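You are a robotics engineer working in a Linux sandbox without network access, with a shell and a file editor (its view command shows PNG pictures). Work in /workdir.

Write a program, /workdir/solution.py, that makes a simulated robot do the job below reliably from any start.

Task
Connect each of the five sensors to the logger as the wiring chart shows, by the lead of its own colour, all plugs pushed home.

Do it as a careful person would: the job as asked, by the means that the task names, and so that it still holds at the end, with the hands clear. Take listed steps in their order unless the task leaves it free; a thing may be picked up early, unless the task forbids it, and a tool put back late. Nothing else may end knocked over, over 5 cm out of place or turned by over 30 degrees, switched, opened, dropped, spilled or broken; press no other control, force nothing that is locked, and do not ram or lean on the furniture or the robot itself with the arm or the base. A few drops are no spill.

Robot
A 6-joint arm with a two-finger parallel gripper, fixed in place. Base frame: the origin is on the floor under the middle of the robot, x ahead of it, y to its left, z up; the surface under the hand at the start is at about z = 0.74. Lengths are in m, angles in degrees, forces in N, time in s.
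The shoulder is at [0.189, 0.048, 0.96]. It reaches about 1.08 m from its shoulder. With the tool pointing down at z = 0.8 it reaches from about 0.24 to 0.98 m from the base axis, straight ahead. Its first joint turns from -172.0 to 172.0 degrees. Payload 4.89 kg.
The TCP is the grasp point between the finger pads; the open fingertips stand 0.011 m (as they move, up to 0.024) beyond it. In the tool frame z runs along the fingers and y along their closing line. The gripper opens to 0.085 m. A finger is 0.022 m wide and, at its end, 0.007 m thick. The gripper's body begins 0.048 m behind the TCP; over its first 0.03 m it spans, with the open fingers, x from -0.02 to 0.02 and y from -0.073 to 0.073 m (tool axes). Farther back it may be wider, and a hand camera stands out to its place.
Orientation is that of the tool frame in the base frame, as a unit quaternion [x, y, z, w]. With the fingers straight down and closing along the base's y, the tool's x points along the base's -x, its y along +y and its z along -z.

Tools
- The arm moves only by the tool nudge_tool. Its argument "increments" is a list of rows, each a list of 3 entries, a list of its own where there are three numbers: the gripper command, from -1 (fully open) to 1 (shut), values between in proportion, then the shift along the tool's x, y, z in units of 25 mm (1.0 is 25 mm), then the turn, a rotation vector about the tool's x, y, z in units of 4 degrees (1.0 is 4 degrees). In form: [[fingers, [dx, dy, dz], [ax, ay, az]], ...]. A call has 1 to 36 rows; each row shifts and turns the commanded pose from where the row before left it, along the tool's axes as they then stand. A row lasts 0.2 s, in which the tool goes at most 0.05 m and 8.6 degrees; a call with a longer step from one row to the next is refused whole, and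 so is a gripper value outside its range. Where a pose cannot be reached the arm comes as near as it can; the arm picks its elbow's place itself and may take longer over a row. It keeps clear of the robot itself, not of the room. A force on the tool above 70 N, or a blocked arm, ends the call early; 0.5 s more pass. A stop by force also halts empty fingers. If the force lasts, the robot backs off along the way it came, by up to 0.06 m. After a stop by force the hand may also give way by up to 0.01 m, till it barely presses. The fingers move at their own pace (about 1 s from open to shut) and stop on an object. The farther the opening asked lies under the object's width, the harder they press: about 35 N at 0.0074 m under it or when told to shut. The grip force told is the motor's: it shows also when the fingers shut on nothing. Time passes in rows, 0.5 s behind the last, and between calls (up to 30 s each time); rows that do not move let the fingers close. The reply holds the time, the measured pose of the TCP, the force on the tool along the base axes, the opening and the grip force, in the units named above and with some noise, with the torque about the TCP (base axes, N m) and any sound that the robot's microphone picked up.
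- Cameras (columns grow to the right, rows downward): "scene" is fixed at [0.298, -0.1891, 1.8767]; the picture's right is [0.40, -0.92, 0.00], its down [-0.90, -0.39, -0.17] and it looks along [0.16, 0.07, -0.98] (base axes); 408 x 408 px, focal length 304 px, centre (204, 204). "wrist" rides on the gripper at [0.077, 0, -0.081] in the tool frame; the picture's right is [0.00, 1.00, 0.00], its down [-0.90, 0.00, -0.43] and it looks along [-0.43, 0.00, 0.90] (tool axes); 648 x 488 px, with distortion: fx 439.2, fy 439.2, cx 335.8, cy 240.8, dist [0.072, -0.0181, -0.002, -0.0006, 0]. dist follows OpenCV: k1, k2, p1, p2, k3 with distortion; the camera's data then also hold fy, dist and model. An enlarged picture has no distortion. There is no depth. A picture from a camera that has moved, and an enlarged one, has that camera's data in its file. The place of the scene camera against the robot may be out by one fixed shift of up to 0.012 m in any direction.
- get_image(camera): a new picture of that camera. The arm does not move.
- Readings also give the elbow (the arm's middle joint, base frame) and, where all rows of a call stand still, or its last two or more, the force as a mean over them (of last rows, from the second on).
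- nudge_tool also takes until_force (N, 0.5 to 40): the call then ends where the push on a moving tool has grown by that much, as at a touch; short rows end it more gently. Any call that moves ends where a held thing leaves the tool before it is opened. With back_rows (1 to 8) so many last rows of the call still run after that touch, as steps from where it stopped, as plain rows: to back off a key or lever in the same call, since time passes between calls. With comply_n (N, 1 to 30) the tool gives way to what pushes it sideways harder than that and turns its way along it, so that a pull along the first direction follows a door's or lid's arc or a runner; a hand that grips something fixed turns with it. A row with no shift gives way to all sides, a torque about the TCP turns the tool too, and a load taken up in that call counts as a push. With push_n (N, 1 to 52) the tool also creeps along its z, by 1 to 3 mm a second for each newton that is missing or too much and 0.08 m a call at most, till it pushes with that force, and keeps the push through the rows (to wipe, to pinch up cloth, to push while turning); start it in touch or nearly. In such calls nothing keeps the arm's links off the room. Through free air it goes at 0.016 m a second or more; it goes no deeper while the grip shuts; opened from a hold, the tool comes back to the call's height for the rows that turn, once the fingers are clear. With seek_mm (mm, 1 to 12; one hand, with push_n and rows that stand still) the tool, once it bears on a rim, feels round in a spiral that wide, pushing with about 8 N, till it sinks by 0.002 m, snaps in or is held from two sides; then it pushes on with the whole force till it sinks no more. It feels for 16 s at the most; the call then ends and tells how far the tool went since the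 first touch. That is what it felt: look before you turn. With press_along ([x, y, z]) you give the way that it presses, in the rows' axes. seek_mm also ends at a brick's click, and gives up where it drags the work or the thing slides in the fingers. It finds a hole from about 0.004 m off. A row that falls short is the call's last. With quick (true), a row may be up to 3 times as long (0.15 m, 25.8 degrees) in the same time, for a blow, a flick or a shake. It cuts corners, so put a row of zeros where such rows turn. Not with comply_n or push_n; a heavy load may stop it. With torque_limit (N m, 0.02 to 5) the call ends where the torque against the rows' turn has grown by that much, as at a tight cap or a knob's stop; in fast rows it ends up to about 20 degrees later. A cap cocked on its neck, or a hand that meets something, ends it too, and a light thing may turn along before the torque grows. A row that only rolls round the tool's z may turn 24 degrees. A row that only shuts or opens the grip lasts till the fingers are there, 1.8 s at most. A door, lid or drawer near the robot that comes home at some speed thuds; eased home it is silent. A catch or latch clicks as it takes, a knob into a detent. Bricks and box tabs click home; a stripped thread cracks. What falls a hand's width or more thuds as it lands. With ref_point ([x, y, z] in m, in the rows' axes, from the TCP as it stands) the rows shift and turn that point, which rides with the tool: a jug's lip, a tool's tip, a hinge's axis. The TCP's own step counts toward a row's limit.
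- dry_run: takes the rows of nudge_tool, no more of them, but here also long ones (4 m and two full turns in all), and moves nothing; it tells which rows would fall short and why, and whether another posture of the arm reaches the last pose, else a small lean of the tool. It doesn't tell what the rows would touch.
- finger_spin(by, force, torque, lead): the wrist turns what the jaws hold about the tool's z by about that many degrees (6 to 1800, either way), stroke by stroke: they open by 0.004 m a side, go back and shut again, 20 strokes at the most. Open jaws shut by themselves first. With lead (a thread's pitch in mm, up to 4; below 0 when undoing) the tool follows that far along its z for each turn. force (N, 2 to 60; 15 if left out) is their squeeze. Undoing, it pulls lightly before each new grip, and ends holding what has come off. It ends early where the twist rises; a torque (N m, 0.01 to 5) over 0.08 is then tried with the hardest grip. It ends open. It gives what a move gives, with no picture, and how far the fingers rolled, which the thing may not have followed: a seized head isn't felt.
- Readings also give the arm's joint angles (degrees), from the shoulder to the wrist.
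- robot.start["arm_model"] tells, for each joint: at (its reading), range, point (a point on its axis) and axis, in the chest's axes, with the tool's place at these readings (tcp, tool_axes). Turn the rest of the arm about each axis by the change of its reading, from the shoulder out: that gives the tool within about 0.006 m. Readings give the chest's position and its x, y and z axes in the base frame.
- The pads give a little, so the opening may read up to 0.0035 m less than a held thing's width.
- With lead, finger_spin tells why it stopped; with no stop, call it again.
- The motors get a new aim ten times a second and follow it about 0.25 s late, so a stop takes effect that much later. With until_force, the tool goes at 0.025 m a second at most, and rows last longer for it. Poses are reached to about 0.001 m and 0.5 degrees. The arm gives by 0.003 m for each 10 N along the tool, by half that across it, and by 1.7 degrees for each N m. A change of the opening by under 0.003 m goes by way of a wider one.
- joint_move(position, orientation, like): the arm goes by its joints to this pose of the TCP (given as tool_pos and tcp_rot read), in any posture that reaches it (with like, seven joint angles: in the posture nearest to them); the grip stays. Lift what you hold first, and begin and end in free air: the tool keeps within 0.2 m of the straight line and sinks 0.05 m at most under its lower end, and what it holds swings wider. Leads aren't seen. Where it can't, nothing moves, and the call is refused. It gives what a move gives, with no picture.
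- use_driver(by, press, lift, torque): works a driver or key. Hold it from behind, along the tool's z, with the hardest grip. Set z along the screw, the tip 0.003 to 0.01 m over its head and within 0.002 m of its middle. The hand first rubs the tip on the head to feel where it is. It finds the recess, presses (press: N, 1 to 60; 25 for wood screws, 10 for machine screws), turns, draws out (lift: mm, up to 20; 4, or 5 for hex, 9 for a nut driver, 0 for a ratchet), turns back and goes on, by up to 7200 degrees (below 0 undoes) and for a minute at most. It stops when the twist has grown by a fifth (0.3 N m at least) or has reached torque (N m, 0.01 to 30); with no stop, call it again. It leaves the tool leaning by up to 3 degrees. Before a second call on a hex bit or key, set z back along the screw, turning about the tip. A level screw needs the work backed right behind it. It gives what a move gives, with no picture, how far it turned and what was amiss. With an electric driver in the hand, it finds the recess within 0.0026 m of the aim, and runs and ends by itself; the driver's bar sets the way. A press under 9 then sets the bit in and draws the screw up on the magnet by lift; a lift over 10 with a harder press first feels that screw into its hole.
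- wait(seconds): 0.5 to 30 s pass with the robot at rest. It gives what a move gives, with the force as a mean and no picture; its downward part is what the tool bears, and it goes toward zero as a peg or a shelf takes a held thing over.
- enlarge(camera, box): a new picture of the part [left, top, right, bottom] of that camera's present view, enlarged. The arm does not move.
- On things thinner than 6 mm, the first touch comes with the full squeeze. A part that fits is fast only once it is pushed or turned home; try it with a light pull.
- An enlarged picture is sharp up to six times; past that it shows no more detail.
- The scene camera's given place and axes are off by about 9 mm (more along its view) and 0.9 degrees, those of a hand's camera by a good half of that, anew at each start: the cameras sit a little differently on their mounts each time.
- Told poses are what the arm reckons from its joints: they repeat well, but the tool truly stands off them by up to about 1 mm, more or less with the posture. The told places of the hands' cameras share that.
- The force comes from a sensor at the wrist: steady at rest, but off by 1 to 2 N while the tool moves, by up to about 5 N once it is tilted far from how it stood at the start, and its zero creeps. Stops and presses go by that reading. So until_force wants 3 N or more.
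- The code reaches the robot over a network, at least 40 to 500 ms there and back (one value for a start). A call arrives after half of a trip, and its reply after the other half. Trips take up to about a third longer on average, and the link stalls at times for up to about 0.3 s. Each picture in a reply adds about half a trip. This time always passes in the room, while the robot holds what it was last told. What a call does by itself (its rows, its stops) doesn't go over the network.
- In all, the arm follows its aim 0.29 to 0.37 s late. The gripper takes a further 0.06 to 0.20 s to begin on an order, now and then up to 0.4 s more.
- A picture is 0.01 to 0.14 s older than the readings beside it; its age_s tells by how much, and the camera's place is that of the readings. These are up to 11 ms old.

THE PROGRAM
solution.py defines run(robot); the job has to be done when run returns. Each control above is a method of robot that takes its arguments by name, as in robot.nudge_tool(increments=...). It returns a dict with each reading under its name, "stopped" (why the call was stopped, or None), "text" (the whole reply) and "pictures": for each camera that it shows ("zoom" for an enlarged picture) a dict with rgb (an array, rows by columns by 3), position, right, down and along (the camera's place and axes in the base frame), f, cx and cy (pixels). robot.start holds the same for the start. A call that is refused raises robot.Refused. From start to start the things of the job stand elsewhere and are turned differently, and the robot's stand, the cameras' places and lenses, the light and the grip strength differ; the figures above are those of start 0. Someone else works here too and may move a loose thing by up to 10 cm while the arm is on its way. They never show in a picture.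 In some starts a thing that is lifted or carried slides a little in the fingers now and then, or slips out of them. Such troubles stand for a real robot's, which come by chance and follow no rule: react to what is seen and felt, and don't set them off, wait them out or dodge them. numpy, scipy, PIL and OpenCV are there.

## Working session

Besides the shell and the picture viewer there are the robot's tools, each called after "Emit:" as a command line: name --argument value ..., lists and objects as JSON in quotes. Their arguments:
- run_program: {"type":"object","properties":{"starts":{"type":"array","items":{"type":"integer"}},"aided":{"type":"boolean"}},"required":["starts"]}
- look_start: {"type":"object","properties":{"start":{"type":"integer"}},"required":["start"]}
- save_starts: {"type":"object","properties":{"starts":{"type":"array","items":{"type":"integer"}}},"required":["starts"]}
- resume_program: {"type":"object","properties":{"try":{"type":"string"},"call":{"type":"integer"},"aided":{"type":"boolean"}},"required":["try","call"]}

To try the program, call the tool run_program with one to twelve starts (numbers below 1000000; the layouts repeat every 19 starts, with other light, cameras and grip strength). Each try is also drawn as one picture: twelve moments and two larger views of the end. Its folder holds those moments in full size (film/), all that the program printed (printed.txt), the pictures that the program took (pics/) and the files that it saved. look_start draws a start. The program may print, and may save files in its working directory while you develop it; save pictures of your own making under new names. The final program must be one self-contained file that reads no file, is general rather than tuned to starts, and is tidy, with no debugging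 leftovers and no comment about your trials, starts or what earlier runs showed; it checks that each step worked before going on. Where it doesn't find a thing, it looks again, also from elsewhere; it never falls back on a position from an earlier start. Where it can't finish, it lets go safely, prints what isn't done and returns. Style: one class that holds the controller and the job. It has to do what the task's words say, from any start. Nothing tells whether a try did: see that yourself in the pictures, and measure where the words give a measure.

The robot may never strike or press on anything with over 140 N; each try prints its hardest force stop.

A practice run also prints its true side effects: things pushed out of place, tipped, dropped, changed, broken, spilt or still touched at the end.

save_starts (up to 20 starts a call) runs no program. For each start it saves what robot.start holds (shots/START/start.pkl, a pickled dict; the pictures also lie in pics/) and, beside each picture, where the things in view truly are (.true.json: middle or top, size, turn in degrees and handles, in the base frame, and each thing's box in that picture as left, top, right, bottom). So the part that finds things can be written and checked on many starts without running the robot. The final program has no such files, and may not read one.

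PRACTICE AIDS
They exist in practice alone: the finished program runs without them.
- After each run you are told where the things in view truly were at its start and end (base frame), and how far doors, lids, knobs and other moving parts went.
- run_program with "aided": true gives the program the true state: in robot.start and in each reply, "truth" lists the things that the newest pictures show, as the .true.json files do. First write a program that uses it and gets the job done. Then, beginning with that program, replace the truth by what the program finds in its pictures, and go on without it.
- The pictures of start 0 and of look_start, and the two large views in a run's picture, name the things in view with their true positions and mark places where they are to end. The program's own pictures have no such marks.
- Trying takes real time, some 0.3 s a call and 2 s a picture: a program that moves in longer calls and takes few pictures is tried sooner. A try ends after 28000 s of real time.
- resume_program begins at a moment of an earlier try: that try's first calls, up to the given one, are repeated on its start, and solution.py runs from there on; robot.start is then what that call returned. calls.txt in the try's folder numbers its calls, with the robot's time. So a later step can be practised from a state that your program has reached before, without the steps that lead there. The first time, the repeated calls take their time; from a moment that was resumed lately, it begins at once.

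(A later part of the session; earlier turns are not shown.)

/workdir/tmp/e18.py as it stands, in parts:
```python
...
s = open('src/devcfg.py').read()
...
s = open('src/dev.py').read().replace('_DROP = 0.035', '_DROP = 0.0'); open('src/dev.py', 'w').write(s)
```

Emit:
run_program --starts '[100,101,102,103,104,105,106,107,108,109,110,111]' --aided false

```text
start 100: the program ran to its end; ended at 871 s after 404 calls; force stops 0; side effects: none; picture: runs/018_start100/film.png
truly, at the start (base frame, m): red lead middle [0.642, 0.141, 0.743]; red plug middle [0.76, 0.073, 0.747], turned -129.0 degrees; red plug middle [0.733, 0.039, 0.747], turned -129.0 degrees; blue lead middle [0.625, -0.596, 0.743]; blue plug middle [0.757, -0.546, 0.747], turned -71.0 degrees; blue plug middle [0.771, -0.587, 0.747], turned -71.0 degrees; yellow lead middle [0.429, 0.124, 0.743]; yellow plug middle [0.533, 0.23, 0.747], turned -53.0 degrees; yellow plug middle [0.56, 0.194, 0.747], turned -53.0 degrees; green lead middle [0.625, -0.691, 0.743]; green plug middle [0.771, -0.665, 0.747], turned -88.0 degrees; green plug middle [0.772, -0.709, 0.747], turned -88.0 degrees; orange lead middle [0.54, -0.564, 0.743]; orange plug middle [0.681, -0.517, 0.747], turned -80.0 degrees; orange plug middle [0.689, -0.56, 0.747], turned -80.0 degrees
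truly, at the end (base frame, m): red lead middle [0.438, -0.136, 0.78]; red plug middle [0.524, 0.018, 0.788], turned -90.0 degrees; red plug middle [0.524, -0.283, 0.788], turned 90.0 degrees; blue lead middle [0.419, -0.125, 0.778]; blue plug middle [0.524, -0.026, 0.788], turned -90.0 degrees; blue plug middle [0.524, -0.244, 0.788], turned 90.0 degrees; yellow lead middle [0.427, -0.216, 0.771]; yellow plug middle [0.524, -0.07, 0.788], turned -89.0 degrees; yellow plug middle [0.524, -0.363, 0.788], turned 89.0 degrees; green lead middle [0.413, -0.257, 0.775]; green plug middle [0.524, -0.402, 0.788], turned -90.0 degrees; green plug middle [0.524, -0.114, 0.788], turned -90.0 degrees; orange lead middle [0.396, -0.234, 0.774]; orange plug middle [0.524, -0.158, 0.788], turned 90.0 degrees; orange plug middle [0.524, -0.323, 0.788], turned -90.0 degrees; wiring chart middle [0.786, -0.237, 0.873], turned -99.0 degrees
All five leads are connected.

start 101: the program ran to its end; ended at 817 s after 392 calls; force stops 0; side effects: none; picture: runs/018_start101/film.png
truly, at the start (base frame, m): red lead middle [0.457, 0.214, 0.743]; red plug middle [0.605, 0.22, 0.747], turned -96.0 degrees; red plug middle [0.601, 0.176, 0.747], turned -96.0 degrees; blue lead middle [0.699, -0.406, 0.743]; blue plug middle [0.853, -0.418, 0.747], turned -104.0 degrees; blue plug middle [0.832, -0.458, 0.747], turned -100.0 degrees; yellow lead middle [0.471, 0.405, 0.743]; yellow plug middle [0.613, 0.361, 0.747], turned -116.0 degrees; yellow plug middle [0.594, 0.322, 0.747], turned -116.0 degrees; green lead middle [0.637, -0.59, 0.743]; green plug middle [0.785, -0.579, 0.747], turned -94.0 degrees; green plug middle [0.781, -0.623, 0.747], turned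 -94.0 degrees; orange lead middle [0.615, -0.379, 0.744]; orange plug middle [0.761, -0.368, 0.747], turned -97.0 degrees; orange plug middle [0.761, -0.407, 0.747], turned -94.0 degrees
truly, at the end (base frame, m): red lead middle [0.48, -0.033, 0.77]; red plug middle [0.574, 0.118, 0.788], turned -89.0 degrees; red plug middle [0.574, -0.183, 0.788], turned 90.0 degrees; blue lead middle [0.469, -0.035, 0.772]; blue plug middle [0.574, 0.074, 0.788], turned -90.0 degrees; blue plug middle [0.574, -0.144, 0.788], turned -90.0 degrees; yellow lead middle [0.453, -0.105, 0.768]; yellow plug middle [0.574, -0.263, 0.788], turned -90.0 degrees; yellow plug middle [0.574, 0.03, 0.788], turned -90.0 degrees; green lead middle [0.467, -0.158, 0.771]; green plug middle [0.574, -0.302, 0.788], turned -90.0 degrees; green plug middle [0.574, -0.014, 0.788], turned -90.0 degrees; orange lead middle [0.458, -0.12, 0.768]; orange plug middle [0.574, -0.058, 0.788], turned -90.0 degrees; orange plug middle [0.574, -0.223, 0.788], turned -91.0 degrees; wiring chart middle [0.852, -0.12, 0.873], turned -94.0 degrees
All five leads are connected.

start 102: the program ran to its end; ended at 918 s after 410 calls; force stops 0; side effects: none; picture: runs/018_start102/film.png
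truly, at the start (base frame, m): red lead middle [0.579, 0.108, 0.767]; red plug middle [0.703, 0.175, 0.747], turned -76.0 degrees; red plug middle [0.713, 0.132, 0.747], turned -76.0 degrees; blue lead middle [0.445, -0.506, 0.743]; blue plug middle [0.591, -0.533, 0.747], turned -109.0 degrees; blue plug middle [0.577, -0.573, 0.747], turned -109.0 degrees; yellow lead middle [0.436, 0.194, 0.743]; yellow plug middle [0.567, 0.265, 0.747], turned -70.0 degrees; yellow plug middle [0.582, 0.223, 0.747], turned -70.0 degrees; green lead middle [0.556, -0.586, 0.743]; green plug middle [0.697, -0.54, 0.747], turned -81.0 degrees; green plug middle [0.704, -0.584, 0.747], turned -81.0 degrees; orange lead middle [0.696, -0.406, 0.77]; orange plug middle [0.673, -0.322, 0.747], turned -85.0 degrees
truly, at the end (base frame, m): red lead middle [0.431, -0.084, 0.769]; red plug middle [0.524, -0.233, 0.787], turned -89.0 degrees; red plug middle [0.524, 0.068, 0.788], turned -89.0 degrees; blue lead middle [0.401, -0.088, 0.765]; blue plug middle [0.524, -0.194, 0.788], turned -90.0 degrees; blue plug middle [0.524, 0.024, 0.788], turned -90.0 degrees; yellow lead middle [0.411, -0.156, 0.763]; yellow plug middle [0.524, -0.02, 0.787], turned -90.0 degrees; yellow plug middle [0.523, -0.313, 0.787], turned 0.0 degrees; green lead middle [0.416, -0.208, 0.773]; green plug middle [0.523, -0.352, 0.788], turned -90.0 degrees; green plug middle [0.524, -0.064, 0.789], turned -90.0 degrees; orange lead middle [0.436, -0.173, 0.768]; orange plug middle [0.524, -0.108, 0.788], turned -90.0 degrees; orange plug middle [0.523, -0.273, 0.787], turned -86.0 degrees; wiring chart middle [0.872, -0.245, 0.873], turned -92.0 degrees
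All five leads are connected.

start 103: the program ran to its end; ended at 859 s after 377 calls; force stops 0; side effects: none; picture: runs/018_start103/film.png
truly, at the start (base frame, m): red lead middle [0.522, 0.153, 0.743]; red plug middle [0.669, 0.172, 0.747], turned -91.0 degrees; red plug middle [0.668, 0.128, 0.747], turned -91.0 degrees; blue lead middle [0.643, -0.612, 0.743]; blue plug middle [0.763, -0.525, 0.747], turned -62.0 degrees; blue plug middle [0.783, -0.563, 0.747], turned -62.0 degrees; yellow lead middle [0.629, 0.207, 0.743]; yellow plug middle [0.772, 0.225, 0.747], turned -82.0 degrees; yellow plug middle [0.778, 0.182, 0.747], turned -82.0 degrees; green lead middle [0.415, -0.627, 0.743]; green plug middle [0.561, -0.655, 0.747], turned -110.0 degrees; green plug middle [0.545, -0.697, 0.747], turned -110.0 degrees; orange lead middle [0.516, -0.528, 0.743]; orange plug middle [0.636, -0.442, 0.747], turned -63.0 degrees; orange plug middle [0.656, -0.481, 0.747], turned -63.0 degrees
truly, at the end (base frame, m): red lead middle [0.426, -0.082, 0.762]; red plug middle [0.524, -0.233, 0.788], turned -90.0 degrees; red plug middle [0.524, 0.068, 0.788], turned -90.0 degrees; blue lead middle [0.404, -0.093, 0.771]; blue plug middle [0.524, -0.194, 0.788], turned -90.0 degrees; blue plug middle [0.524, 0.024, 0.788], turned -90.0 degrees; yellow lead middle [0.432, -0.164, 0.771]; yellow plug middle [0.524, -0.02, 0.788], turned -90.0 degrees; yellow plug middle [0.524, -0.312, 0.788], turned -67.0 degrees; green lead middle [0.433, -0.202, 0.777]; green plug middle [0.524, -0.064, 0.788], turned -90.0 degrees; green plug middle [0.524, -0.352, 0.788], turned -91.0 degrees; orange lead middle [0.399, -0.181, 0.768];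 orange plug middle [0.524, -0.108, 0.788], turned 90.0 degrees; orange plug middle [0.524, -0.273, 0.788], turned -90.0 degrees; wiring chart middle [0.794, -0.117, 0.873], turned -88.0 degrees
All five leads are connected.

start 104: the program ran to its end; ended at 857 s after 411 calls; force stops 0; side effects: none; picture: runs/018_start104/film.png
truly, at the start (base frame, m): red lead middle [0.612, 0.089, 0.743]; red plug middle [0.762, 0.09, 0.747], turned -105.0 degrees; red plug middle [0.751, 0.047, 0.747], turned -105.0 degrees; blue lead middle [0.62, -0.659, 0.743]; blue plug middle [0.747, -0.583, 0.747], turned -68.0 degrees; blue plug middle [0.764, -0.624, 0.747], turned -68.0 degrees; yellow lead middle [0.427, 0.166, 0.743]; yellow plug middle [0.574, 0.182, 0.747], turned -92.0 degrees; yellow plug middle [0.572, 0.138, 0.747], turned -92.0 degrees; green lead middle [0.528, -0.813, 0.743]; green plug middle [0.645, -0.722, 0.747], turned -61.0 degrees; green plug middle [0.667, -0.761, 0.747], turned -61.0 degrees; orange lead middle [0.65, -0.51, 0.743]; orange plug middle [0.791, -0.456, 0.747], turned -87.0 degrees; orange plug middle [0.793, -0.5, 0.747], turned -87.0 degrees
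truly, at the end (base frame, m): red lead middle [0.431, -0.184, 0.772]; red plug middle [0.524, -0.032, 0.788], turned -89.0 degrees; red plug middle [0.524, -0.333, 0.788], turned 90.0 degrees; blue lead middle [0.403, -0.215, 0.777]; blue plug middle [0.524, -0.294, 0.788], turned -90.0 degrees; blue plug middle [0.524, -0.076, 0.788], turned -90.0 degrees; yellow lead middle [0.411, -0.256, 0.768]; yellow plug middle [0.524, -0.412, 0.787], turned -91.0 degrees; yellow plug middle [0.524, -0.12, 0.787], turned -90.0 degrees; green lead middle [0.424, -0.304, 0.782]; green plug middle [0.523, -0.164, 0.789], turned -89.0 degrees; green plug middle [0.523, -0.452, 0.789], turned 93.0 degrees; orange lead middle [0.408, -0.271, 0.767]; orange plug middle [0.524, -0.208, 0.788], turned -90.0 degrees; orange plug middle [0.523, -0.373, 0.787], turned -91.0 degrees; wiring chart middle [0.787, -0.208, 0.873], turned -90.0 degrees
Trouble: the fingers did not shut on the lead alone.
All five leads are connected.

start 105: the program ran to its end; ended at 850 s after 409 calls; force stops 0; side effects: none; picture: runs/018_start105/film.png
truly, at the start (base frame, m): red lead middle [0.601, 0.179, 0.743]; red plug middle [0.741, 0.227, 0.747], turned -79.0 degrees; red plug middle [0.749, 0.184, 0.747], turned -80.0 degrees; blue lead middle [0.7, -0.459, 0.743]; blue plug middle [0.847, -0.476, 0.747], turned -106.0 degrees; blue plug middle [0.836, -0.519, 0.747], turned -101.0 degrees; yellow lead middle [0.654, 0.325, 0.743]; yellow plug middle [0.802, 0.32, 0.747], turned -100.0 degrees; yellow plug middle [0.794, 0.277, 0.747], turned -100.0 degrees; green lead middle [0.649, -0.592, 0.743]; green plug middle [0.797, -0.591, 0.747], turned -98.0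 degrees; green plug middle [0.791, -0.635, 0.747], turned -98.0 degrees; orange lead middle [0.598, -0.441, 0.745]; orange plug middle [0.742, -0.399, 0.747], turned -79.0 degrees; orange plug middle [0.741, -0.425, 0.747], turned -72.0 degrees
truly, at the end (base frame, m): red lead middle [0.525, -0.034, 0.765]; red plug middle [0.624, -0.183, 0.788], turned -91.0 degrees; red plug middle [0.624, 0.118, 0.787], turned -90.0 degrees; blue lead middle [0.495, -0.062, 0.769]; blue plug middle [0.624, -0.144, 0.787], turned -90.0 degrees; blue plug middle [0.624, 0.074, 0.788], turned -90.0 degrees; yellow lead middle [0.538, -0.116, 0.767]; yellow plug middle [0.624, 0.03, 0.788], turned -89.0 degrees; yellow plug middle [0.624, -0.262, 0.788], turned -90.0 degrees; green lead middle [0.522, -0.152, 0.772]; green plug middle [0.624, -0.302, 0.788], turned -91.0 degrees; green plug middle [0.624, -0.014, 0.788], turned -90.0 degrees; orange lead middle [0.503, -0.135, 0.765]; orange plug middle [0.624, -0.058, 0.788], turned -90.0 degrees; orange plug middle [0.624, -0.223, 0.787], turned -90.0 degrees; wiring chart middle [0.884, -0.126, 0.873], turned -87.0 degrees
All five leads are connected.

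start 106: the program ran to its end; ended at 786 s after 378 calls; force stops 0; side effects: none; picture: runs/018_start106/film.png
truly, at the start (base frame, m): red lead middle [0.619, 0.222, 0.743]; red plug middle [0.767, 0.228, 0.747], turned -96.0 degrees; red plug middle [0.762, 0.184, 0.747], turned -96.0 degrees; blue lead middle [0.617, -0.397, 0.744]; blue plug middle [0.757, -0.449, 0.747], turned -125.0 degrees; blue plug middle [0.731, -0.485, 0.747], turned -126.0 degrees; yellow lead middle [0.566, 0.371, 0.743]; yellow plug middle [0.709, 0.334, 0.747], turned -113.0 degrees; yellow plug middle [0.692, 0.293, 0.747], turned -113.0 degrees; green lead middle [0.55, -0.495, 0.743]; green plug middle [0.688, -0.549, 0.747], turned -120.0 degrees; green plug middle [0.666, -0.587, 0.747], turned -120.0 degrees; orange lead middle [0.471, -0.393, 0.743]; orange plug middle [0.619, -0.392, 0.747], turned -98.0 degrees; orange plug middle [0.613, -0.436, 0.747], turned -98.0 degrees
truly, at the end (base frame, m): red lead middle [0.436, -0.035, 0.775]; red plug middle [0.524, 0.118, 0.788], turned -89.0 degrees; red plug middle [0.524, -0.184, 0.788], turned -90.0 degrees; blue lead middle [0.412, -0.031, 0.76]; blue plug middle [0.524, -0.144, 0.788], turned -90.0 degrees; yellow lead middle [0.413, -0.115, 0.775]; yellow plug middle [0.524, -0.263, 0.788], turned -90.0 degrees; green lead middle [0.424, -0.158, 0.776]; green plug middle [0.524, -0.302, 0.788], turned -90.0 degrees; orange lead middle [0.396, -0.136, 0.77]; orange plug middle [0.524, -0.058, 0.788], turned 91.0 degrees; orange plug middle [0.524, -0.223, 0.788], turned -90.0 degrees; wiring chart middle [0.841, -0.092, 0.873], turned -82.0 degrees
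All five leads are connected.

start 107: the program ran to its end; ended at 1003 s after 398 calls; force stops 0; side effects: none; picture: runs/018_start107/film.png
truly, at the start (base frame, m): red lead middle [0.739, 0.193, 0.743]; red plug middle [0.884, 0.162, 0.747], turned -110.0 degrees; red plug middle [0.868, 0.121, 0.747], turned -110.0 degrees; blue lead middle [0.552, -0.58, 0.744]; blue plug middle [0.685, -0.513, 0.747], turned -67.0 degrees; blue plug middle [0.701, -0.57, 0.748], turned -78.0 degrees; yellow lead middle [0.573, 0.298, 0.743]; yellow plug middle [0.721, 0.305, 0.747], turned -96.0 degrees; yellow plug middle [0.716, 0.261, 0.747], turned -96.0 degrees; green lead middle [0.696, -0.563, 0.743]; green plug middle [0.844, -0.58, 0.747], turned -106.0 degrees; green plug middle [0.832, -0.621, 0.747], turned -104.0 degrees; orange lead middle [0.63, -0.419, 0.743]; orange plug middle [0.775, -0.449, 0.747], turned -110.0 degrees; orange plug middle [0.76, -0.491, 0.747], turned -110.0 degrees
truly, at the end (base frame, m): red lead middle [0.53, -0.084, 0.77]; red plug middle [0.624, 0.068, 0.788], turned -89.0 degrees; red plug middle [0.624, -0.233, 0.788], turned 90.0 degrees; blue lead middle [0.504, -0.085, 0.768]; blue plug middle [0.623, -0.194, 0.788], turned -90.0 degrees; blue plug middle [0.624, 0.024, 0.787], turned -90.0 degrees; yellow lead middle [0.519, -0.165, 0.769]; yellow plug middle [0.624, -0.312, 0.788], turned -90.0 degrees; yellow plug middle [0.624, -0.02, 0.788], turned -90.0 degrees; green lead middle [0.524, -0.207, 0.777]; green plug middle [0.623, -0.064, 0.789], turned -90.0 degrees; green plug middle [0.624, -0.352, 0.788], turned 90.0 degrees; orange lead middle [0.497, -0.188, 0.76]; orange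 plug middle [0.624, -0.273, 0.788], turned -90.0 degrees; orange plug middle [0.624, -0.108, 0.788], turned -90.0 degrees; wiring chart middle [0.905, -0.158, 0.873], turned -86.0 degrees
All five leads are connected.

start 108: the program ran to its end; ended at 923 s after 373 calls; force stops 0; side effects: none; picture: runs/018_start108/film.png
truly, at the start (base frame, m): red lead middle [0.467, 0.278, 0.743]; red plug middle [0.615, 0.271, 0.747], turned -101.0 degrees; red plug middle [0.606, 0.228, 0.747], turned -101.0 degrees; blue lead middle [0.548, -0.459, 0.743]; blue plug middle [0.692, -0.423, 0.747], turned -84.0 degrees; blue plug middle [0.696, -0.467, 0.747], turned -84.0 degrees; yellow lead middle [0.454, 0.429, 0.743]; yellow plug middle [0.596, 0.387, 0.747], turned -115.0 degrees; yellow plug middle [0.578, 0.347, 0.747], turned -115.0 degrees; green lead middle [0.588, -0.604, 0.743]; green plug middle [0.718, -0.532, 0.747], turned -70.0 degrees; green plug middle [0.733, -0.573, 0.747], turned -70.0 degrees; orange lead middle [0.474, -0.394, 0.743]; orange plug middle [0.606, -0.326, 0.747], turned -71.0 degrees; orange plug middle [0.62, -0.368, 0.747], turned -71.0 degrees
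truly, at the end (base frame, m): red lead middle [0.381, 0.018, 0.773]; red plug middle [0.474, 0.168, 0.788], turned -89.0 degrees; red plug middle [0.474, -0.133, 0.788], turned 90.0 degrees; blue lead middle [0.357, 0.004, 0.783]; blue plug middle [0.474, 0.124, 0.788], turned -90.0 degrees; blue plug middle [0.474, -0.094, 0.788], turned -90.0 degrees; yellow lead middle [0.356, -0.053, 0.774]; yellow plug middle [0.474, -0.213, 0.788], turned -90.0 degrees; yellow plug middle [0.474, 0.08, 0.788], turned -90.0 degrees; green lead middle [0.373, -0.106, 0.783]; green plug middle [0.473, 0.036, 0.789], turned 90.0 degrees; green plug middle [0.473, -0.252, 0.789], turned -90.0 degrees; orange lead middle [0.368, -0.061, 0.777]; orange plug middle [0.474, -0.008, 0.788], turned 93.0 degrees; orange plug middle [0.474, -0.173, 0.788], turned -90.0 degrees; wiring chart middle [0.823, -0.128, 0.873], turned -82.0 degrees
All five leads are connected.

start 109: the program ran to its end; ended at 850 s after 377 calls; force stops 0; side effects: none; picture: runs/018_start109/film.png
truly, at the start (base frame, m): red lead middle [0.535, 0.175, 0.743]; red plug middle [0.686, 0.158, 0.747], turned -121.0 degrees; red plug middle [0.663, 0.12, 0.747], turned -121.0 degrees; blue lead middle [0.366, -0.537, 0.743]; blue plug middle [0.51, -0.503, 0.747], turned -85.0 degrees; blue plug middle [0.514, -0.547, 0.747], turned -85.0 degrees; yellow lead middle [0.407, 0.281, 0.743]; yellow plug middle [0.552, 0.246, 0.747], turned -112.0 degrees; yellow plug middle [0.535, 0.205, 0.747], turned -112.0 degrees; green lead middle [0.492, -0.67, 0.743]; green plug middle [0.624, -0.602, 0.747], turned -71.0 degrees; green plug middle [0.638, -0.644, 0.747], turned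 -71.0 degrees; orange lead middle [0.539, -0.467, 0.743]; orange plug middle [0.663, -0.405, 0.747], turned -56.0 degrees; orange plug middle [0.688, -0.442, 0.747], turned -56.0 degrees
truly, at the end (base frame, m): red lead middle [0.374, -0.083, 0.768]; red plug middle [0.473, -0.233, 0.789], turned -91.0 degrees; red plug middle [0.474, 0.068, 0.788], turned -90.0 degrees; blue lead middle [0.354, -0.086, 0.768]; blue plug middle [0.474, -0.194, 0.788], turned -90.0 degrees; blue plug middle [0.474, 0.024, 0.788], turned -90.0 degrees; yellow lead middle [0.36, -0.158, 0.775]; yellow plug middle [0.474, -0.313, 0.788], turned -90.0 degrees; yellow plug middle [0.474, -0.02, 0.788], turned -90.0 degrees; green lead middle [0.374, -0.207, 0.78]; green plug middle [0.474, -0.064, 0.788], turned 90.0 degrees; green plug middle [0.473, -0.352, 0.789], turned -90.0 degrees; orange lead middle [0.35, -0.181, 0.766]; orange plug middle [0.474, -0.108, 0.788], turned 90.0 degrees; orange plug middle [0.474, -0.273, 0.788], turned -90.0 degrees; wiring chart middle [0.75, -0.137, 0.873], turned -83.0 degrees
All five leads are connected.

start 110: the program ran to its end; ended at 880 s after 383 calls; force stops 0; side effects: none; picture: runs/018_start110/film.png
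truly, at the start (base frame, m): red lead middle [0.567, 0.167, 0.743]; red plug middle [0.702, 0.195, 0.747], turned -68.0 degrees; blue lead middle [0.613, -0.429, 0.743]; blue plug middle [0.762, -0.459, 0.747], turned -124.0 degrees; blue plug middle [0.737, -0.496, 0.747], turned -124.0 degrees; yellow lead middle [0.443, 0.292, 0.743]; yellow plug middle [0.584, 0.339, 0.747], turned -80.0 degrees; yellow plug middle [0.591, 0.295, 0.747], turned -80.0 degrees; green lead middle [0.596, -0.578, 0.743]; green plug middle [0.74, -0.543, 0.747], turned -85.0 degrees; green plug middle [0.744, -0.587, 0.747], turned -85.0 degrees; orange lead middle [0.462, -0.358, 0.743]; orange plug middle [0.612, -0.354, 0.747], turned -103.0 degrees; orange plug middle [0.602, -0.397, 0.747], turned -103.0 degrees; wiring chart middle [0.718, -0.097, 0.873], turned -85.0 degrees
truly, at the end (base frame, m): red lead middle [0.371, -0.034, 0.77]; red plug middle [0.473, -0.183, 0.788], turned -90.0 degrees; red plug middle [0.474, 0.118, 0.788], turned -89.0 degrees; blue lead middle [0.374, -0.038, 0.767]; blue plug middle [0.474, 0.074, 0.788], turned -90.0 degrees; blue plug middle [0.474, -0.143, 0.788], turned -91.0 degrees; yellow lead middle [0.382, -0.116, 0.773]; yellow plug middle [0.474, 0.03, 0.788], turned -90.0 degrees; yellow plug middle [0.474, -0.263, 0.788], turned -90.0 degrees; green lead middle [0.375, -0.158, 0.78]; green plug middle [0.473, -0.014, 0.789], turned 91.0 degrees; green plug middle [0.474, -0.302, 0.788], turned -90.0 degrees; orange lead middle [0.349, -0.133, 0.757]; orange plug middle [0.474, -0.223, 0.788], turned -91.0 degrees; orange plug middle [0.474, -0.058, 0.788], turned -90.0 degrees; wiring chart middle [0.718, -0.097, 0.873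], turned -85.0 degrees
All five leads are connected.

start 111: the program ran to its end; ended at 828 s after 378 calls; force stops 0; side effects: none; picture: runs/018_start111/film.png
truly, at the start (base frame, m): red lead middle [0.667, 0.308, 0.744]; red plug middle [0.802, 0.251, 0.747], turned -122.0 degrees; red plug middle [0.784, 0.217, 0.747], turned -124.0 degrees; blue lead middle [0.491, -0.396, 0.743]; blue plug middle [0.636, -0.364, 0.747], turned -86.0 degrees; blue plug middle [0.639, -0.407, 0.747], turned -86.0 degrees; yellow lead middle [0.689, 0.314, 0.744]; yellow plug middle [0.819, 0.386, 0.747], turned -70.0 degrees; yellow plug middle [0.834, 0.345, 0.747], turned -70.0 degrees; green lead middle [0.586, -0.651, 0.743]; green plug middle [0.71, -0.57, 0.747], turned -65.0 degrees; green plug middle [0.728, -0.61, 0.747], turned -65.0 degrees; orange lead middle [0.568, -0.364, 0.743]; orange plug middle [0.712, -0.352, 0.747], turned -84.0 degrees; orange plug middle [0.716, -0.396, 0.747], turned -84.0 degrees
truly, at the end (base frame, m): red lead middle [0.466, 0.017, 0.773]; red plug middle [0.574, -0.133, 0.788], turned -90.0 degrees; red plug middle [0.574, 0.168, 0.788], turned -90.0 degrees; blue lead middle [0.468, 0.011, 0.769]; blue plug middle [0.574, 0.124, 0.788], turned -90.0 degrees; blue plug middle [0.574, -0.094, 0.788], turned -90.0 degrees; yellow lead middle [0.455, -0.056, 0.77]; yellow plug middle [0.574, -0.213, 0.788], turned -90.0 degrees; yellow plug middle [0.574, 0.08, 0.788], turned -90.0 degrees; green lead middle [0.476, -0.106, 0.774]; green plug middle [0.574, -0.252, 0.788], turned -90.0 degrees; orange lead middle [0.461, -0.049, 0.762]; orange plug middle [0.574, -0.173, 0.787], turned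 -90.0 degrees; orange plug middle [0.574, -0.008, 0.788], turned -90.0 degrees; wiring chart middle [0.917, -0.166, 0.873], turned -75.0 degrees
All five leads are connected.
```

View /workdir/runs/018_start102/film.png

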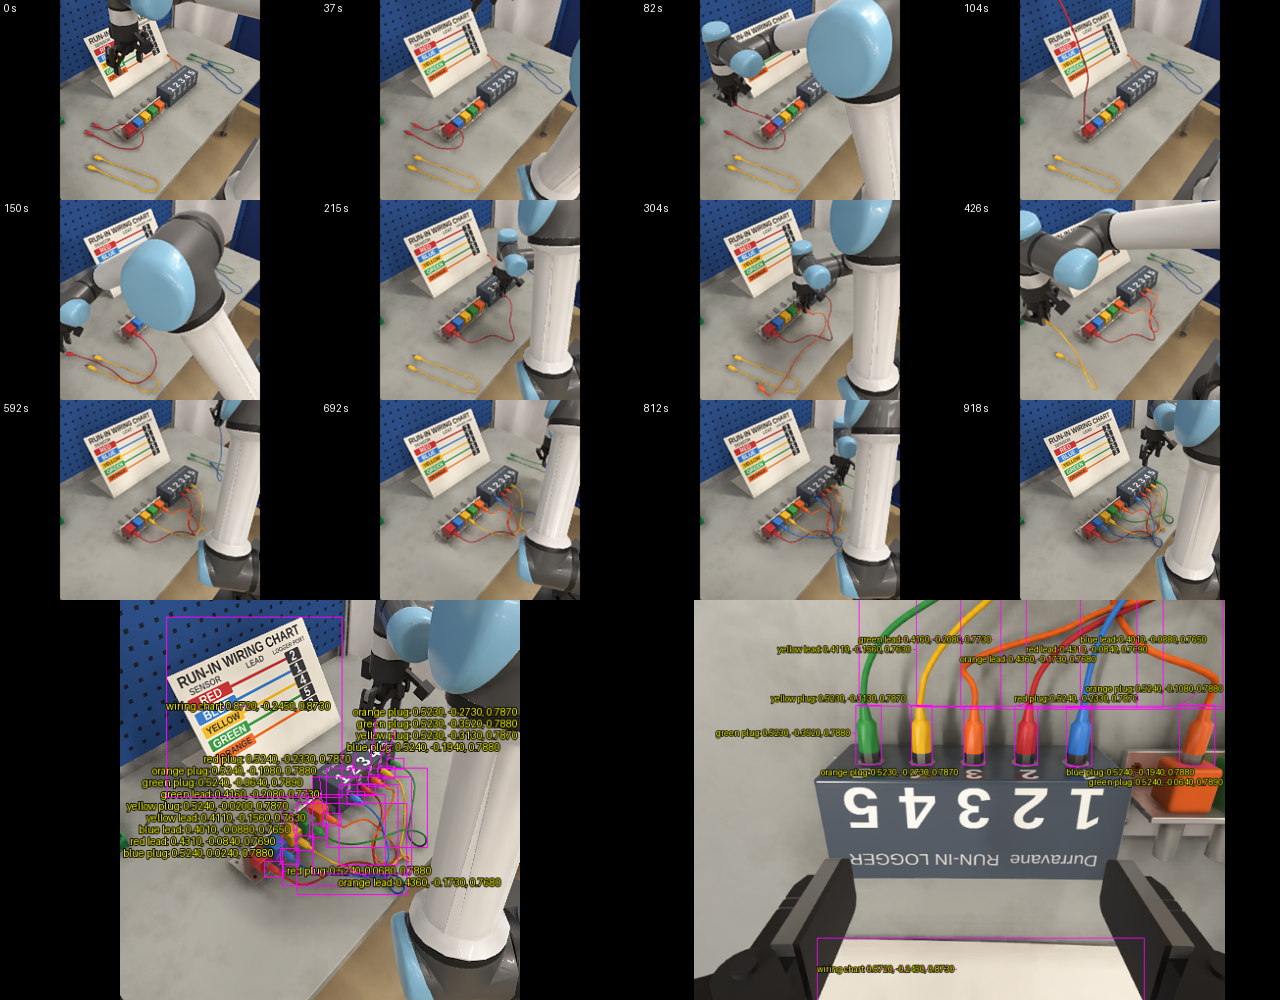

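```bash
cd /workdir && ls runs/018_start102 && ls runs/018_start102/pics | tail -6 && cat > tmp/ends.py <<'EOF'
import sys, glob, cv2, numpy as np
rows = []
for run in sys.argv[1:]:
    ps = sorted(p for p in glob.glob(f'/workdir/runs/{run}/pics/*wrist.png'))[-2:]
    ims = [cv2.imread(p)[::-1, ::-1][90:400].copy() for p in ps]
    cv2.putText(ims[0], run, (5, 25), 0, 0.8, (0, 0, 255), 2)
    rows.append(np.hstack(ims))
cv2.imwrite('/workdir/tmp/m.jpg', np.vstack(rows), [1, 88])
EOF
python3 tmp/ends.py 018_start102 018_start103 018_start106 018_start111
```

```text
calls.txt
film
film.png
pics
printed.txt
solution.py
444_zoom.json
444_zoom.png
461_wrist.json
461_wrist.png
463_wrist.json
463_wrist.png
```

View /workdir/tmp/m.jpg

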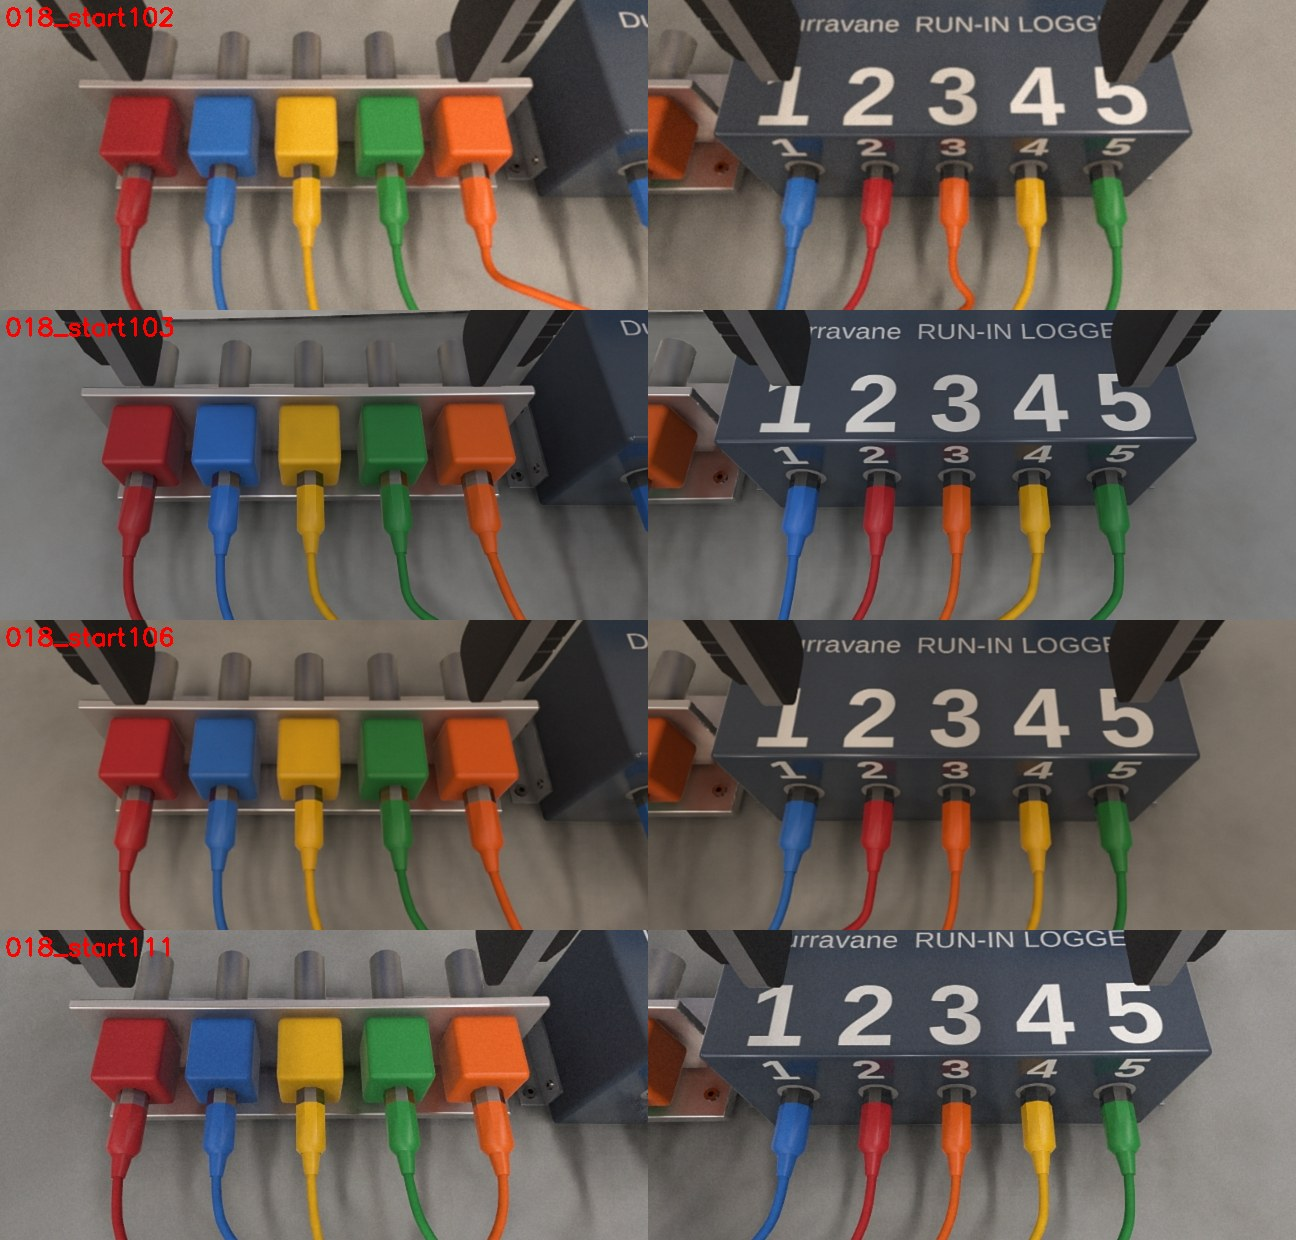

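```bash
cd /workdir; cat runs/018_start104/printed.txt; head -c 600 runs/018_start104/calls.txt; echo; grep -c . runs/018_start104/calls.txt; grep -il "thud" runs/018_*/calls.txt; cat > tmp/ends.py <<'EOF'
import sys, glob, cv2, numpy as np
rows = []
for run in sys.argv[1:]:
    ps = sorted(glob.glob(f'/workdir/runs/{run}/pics/*wrist.png'), key=lambda p: int(p.split('/')[-1].split('_')[0]))[-2:]
    ims = [cv2.imread(p)[::-1, ::-1][165:365, 70:570].copy() for p in ps]
    cv2.putText(ims[0], run[-3:], (2, 190), 0, 0.8, (0, 0, 0), 2)
    rows.append(cv2.resize(np.hstack(ims), None, fx=0.75, fy=0.75, interpolation=cv2.INTER_AREA))
rows += [0 * rows[0]] * (len(rows) % 2)
cv2.imwrite('/workdir/tmp/m.jpg', np.vstack([np.hstack(rows[i:i + 2]) for i in range(0, len(rows), 2)]), [1, 90])
EOF
python3 tmp/ends.py 018_start{100,101,104,105,107,108,109,110}; ls runs/018_start104/pics/*.png | xargs -n1 basename | tr '\n' ' '
```

```text
Trouble: the fingers did not shut on the lead alone.
All five leads are connected.
1 0.9 s nudge_tool
2 4.2 s nudge_tool
3 4.2 s get_image
4 6.6 s nudge_tool
5 6.6 s get_image
6 8.2 s nudge_tool
7 8.3 s get_image
8 10.3 s nudge_tool
9 12.8 s nudge_tool
10 15.3 s nudge_tool
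11 16.6 s nudge_tool
12 18.9 s nudge_tool
13 19.0 s get_image
14 22.0 s nudge_tool
15 22.1 s get_image
16 24.3 s nudge_tool
17 24.4 s get_image
18 26.6 s nudge_tool
19 26.7 s get_image
20 29.1 s nudge_tool
21 29.2 s get_image
22 31.6 s nudge_tool
23 31.7 s get_image
24 34.8 s nudge_tool
25 34.9 s get_image
26 38.1 s nudge_tool
27 38.2 s get_image
28 40.4 s nudge_tool
29 40.5 s get_image
30 44.4 s nudge_too
411
000_scene.png 000_wrist.png 003_wrist.png 006_wrist.png 008_wrist.png 016_wrist.png 018_wrist.png 021_wrist.png 023_wrist.png 025_wrist.png 028_wrist.png 030_wrist.png 033_wrist.png 035_wrist.png 038_wrist.png 040_wrist.png 042_wrist.png 045_wrist.png 047_wrist.png 056_zoom.png 075_zoom.png 091_wrist.png 093_wrist.png 102_zoom.png 112_zoom.png 128_wrist.png 130_wrist.png 138_zoom.png 155_zoom.png 168_wrist.png 171_wrist.png 178_zoom.png 192_zoom.png 205_wrist.png 207_wrist.png 214_zoom.png 230_zoom.png 244_wrist.png 246_wrist.png 254_zoom.png 266_zoom.png 280_wrist.png 282_wrist.png 290_zoom.png 304_zoom.png 318_wrist.png 320_wrist.png 327_zoom.png 338_zoom.png 351_wrist.png 353_wrist.png 355_wrist.png 365_wrist.png 367_wrist.png 369_wrist.png 382_wrist.png 384_wrist.png 392_zoom.png 411_zoom.png 426_wrist.png 428_wrist.png 435_zoom.png 446_zoom.png 460_wrist.png 462_wrist.png 
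```

View /workdir/tmp/m.jpg

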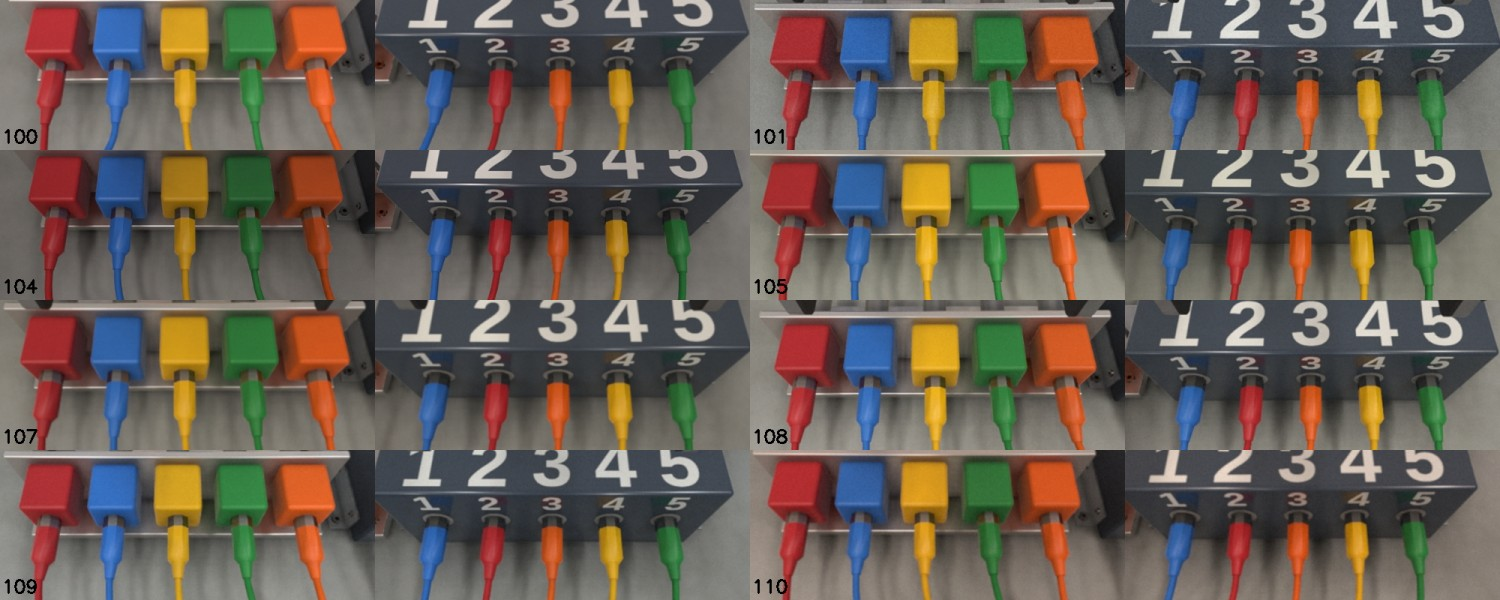

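```bash
cd /workdir && cat > tmp/seq.py <<'EOF'
import sys, glob, cv2, numpy as np
run, cols, scale = sys.argv[1], int(sys.argv[2]), float(sys.argv[3])
ims = []
for n in sys.argv[4:]:
    p = glob.glob(f'/workdir/runs/{run}/pics/{int(n):03d}_*.png')[0]
    im = cv2.resize(cv2.imread(p)[::-1, ::-1].copy(), (int(648 * scale), int(488 * scale)), interpolation=cv2.INTER_AREA)
    cv2.putText(im, n, (4, 20), 0, 0.7, (0, 0, 255), 2); ims.append(im)
ims += [0 * ims[0]] * (-len(ims) % cols)
cv2.imwrite('/workdir/tmp/s.jpg', np.vstack([np.hstack(ims[i:i + cols]) for i in range(0, len(ims), cols)]), [1, 88])
EOF
python3 tmp/seq.py 018_start104 4 0.55 351 353 355 365 367 369 382 384
```

```text
(no output)
```

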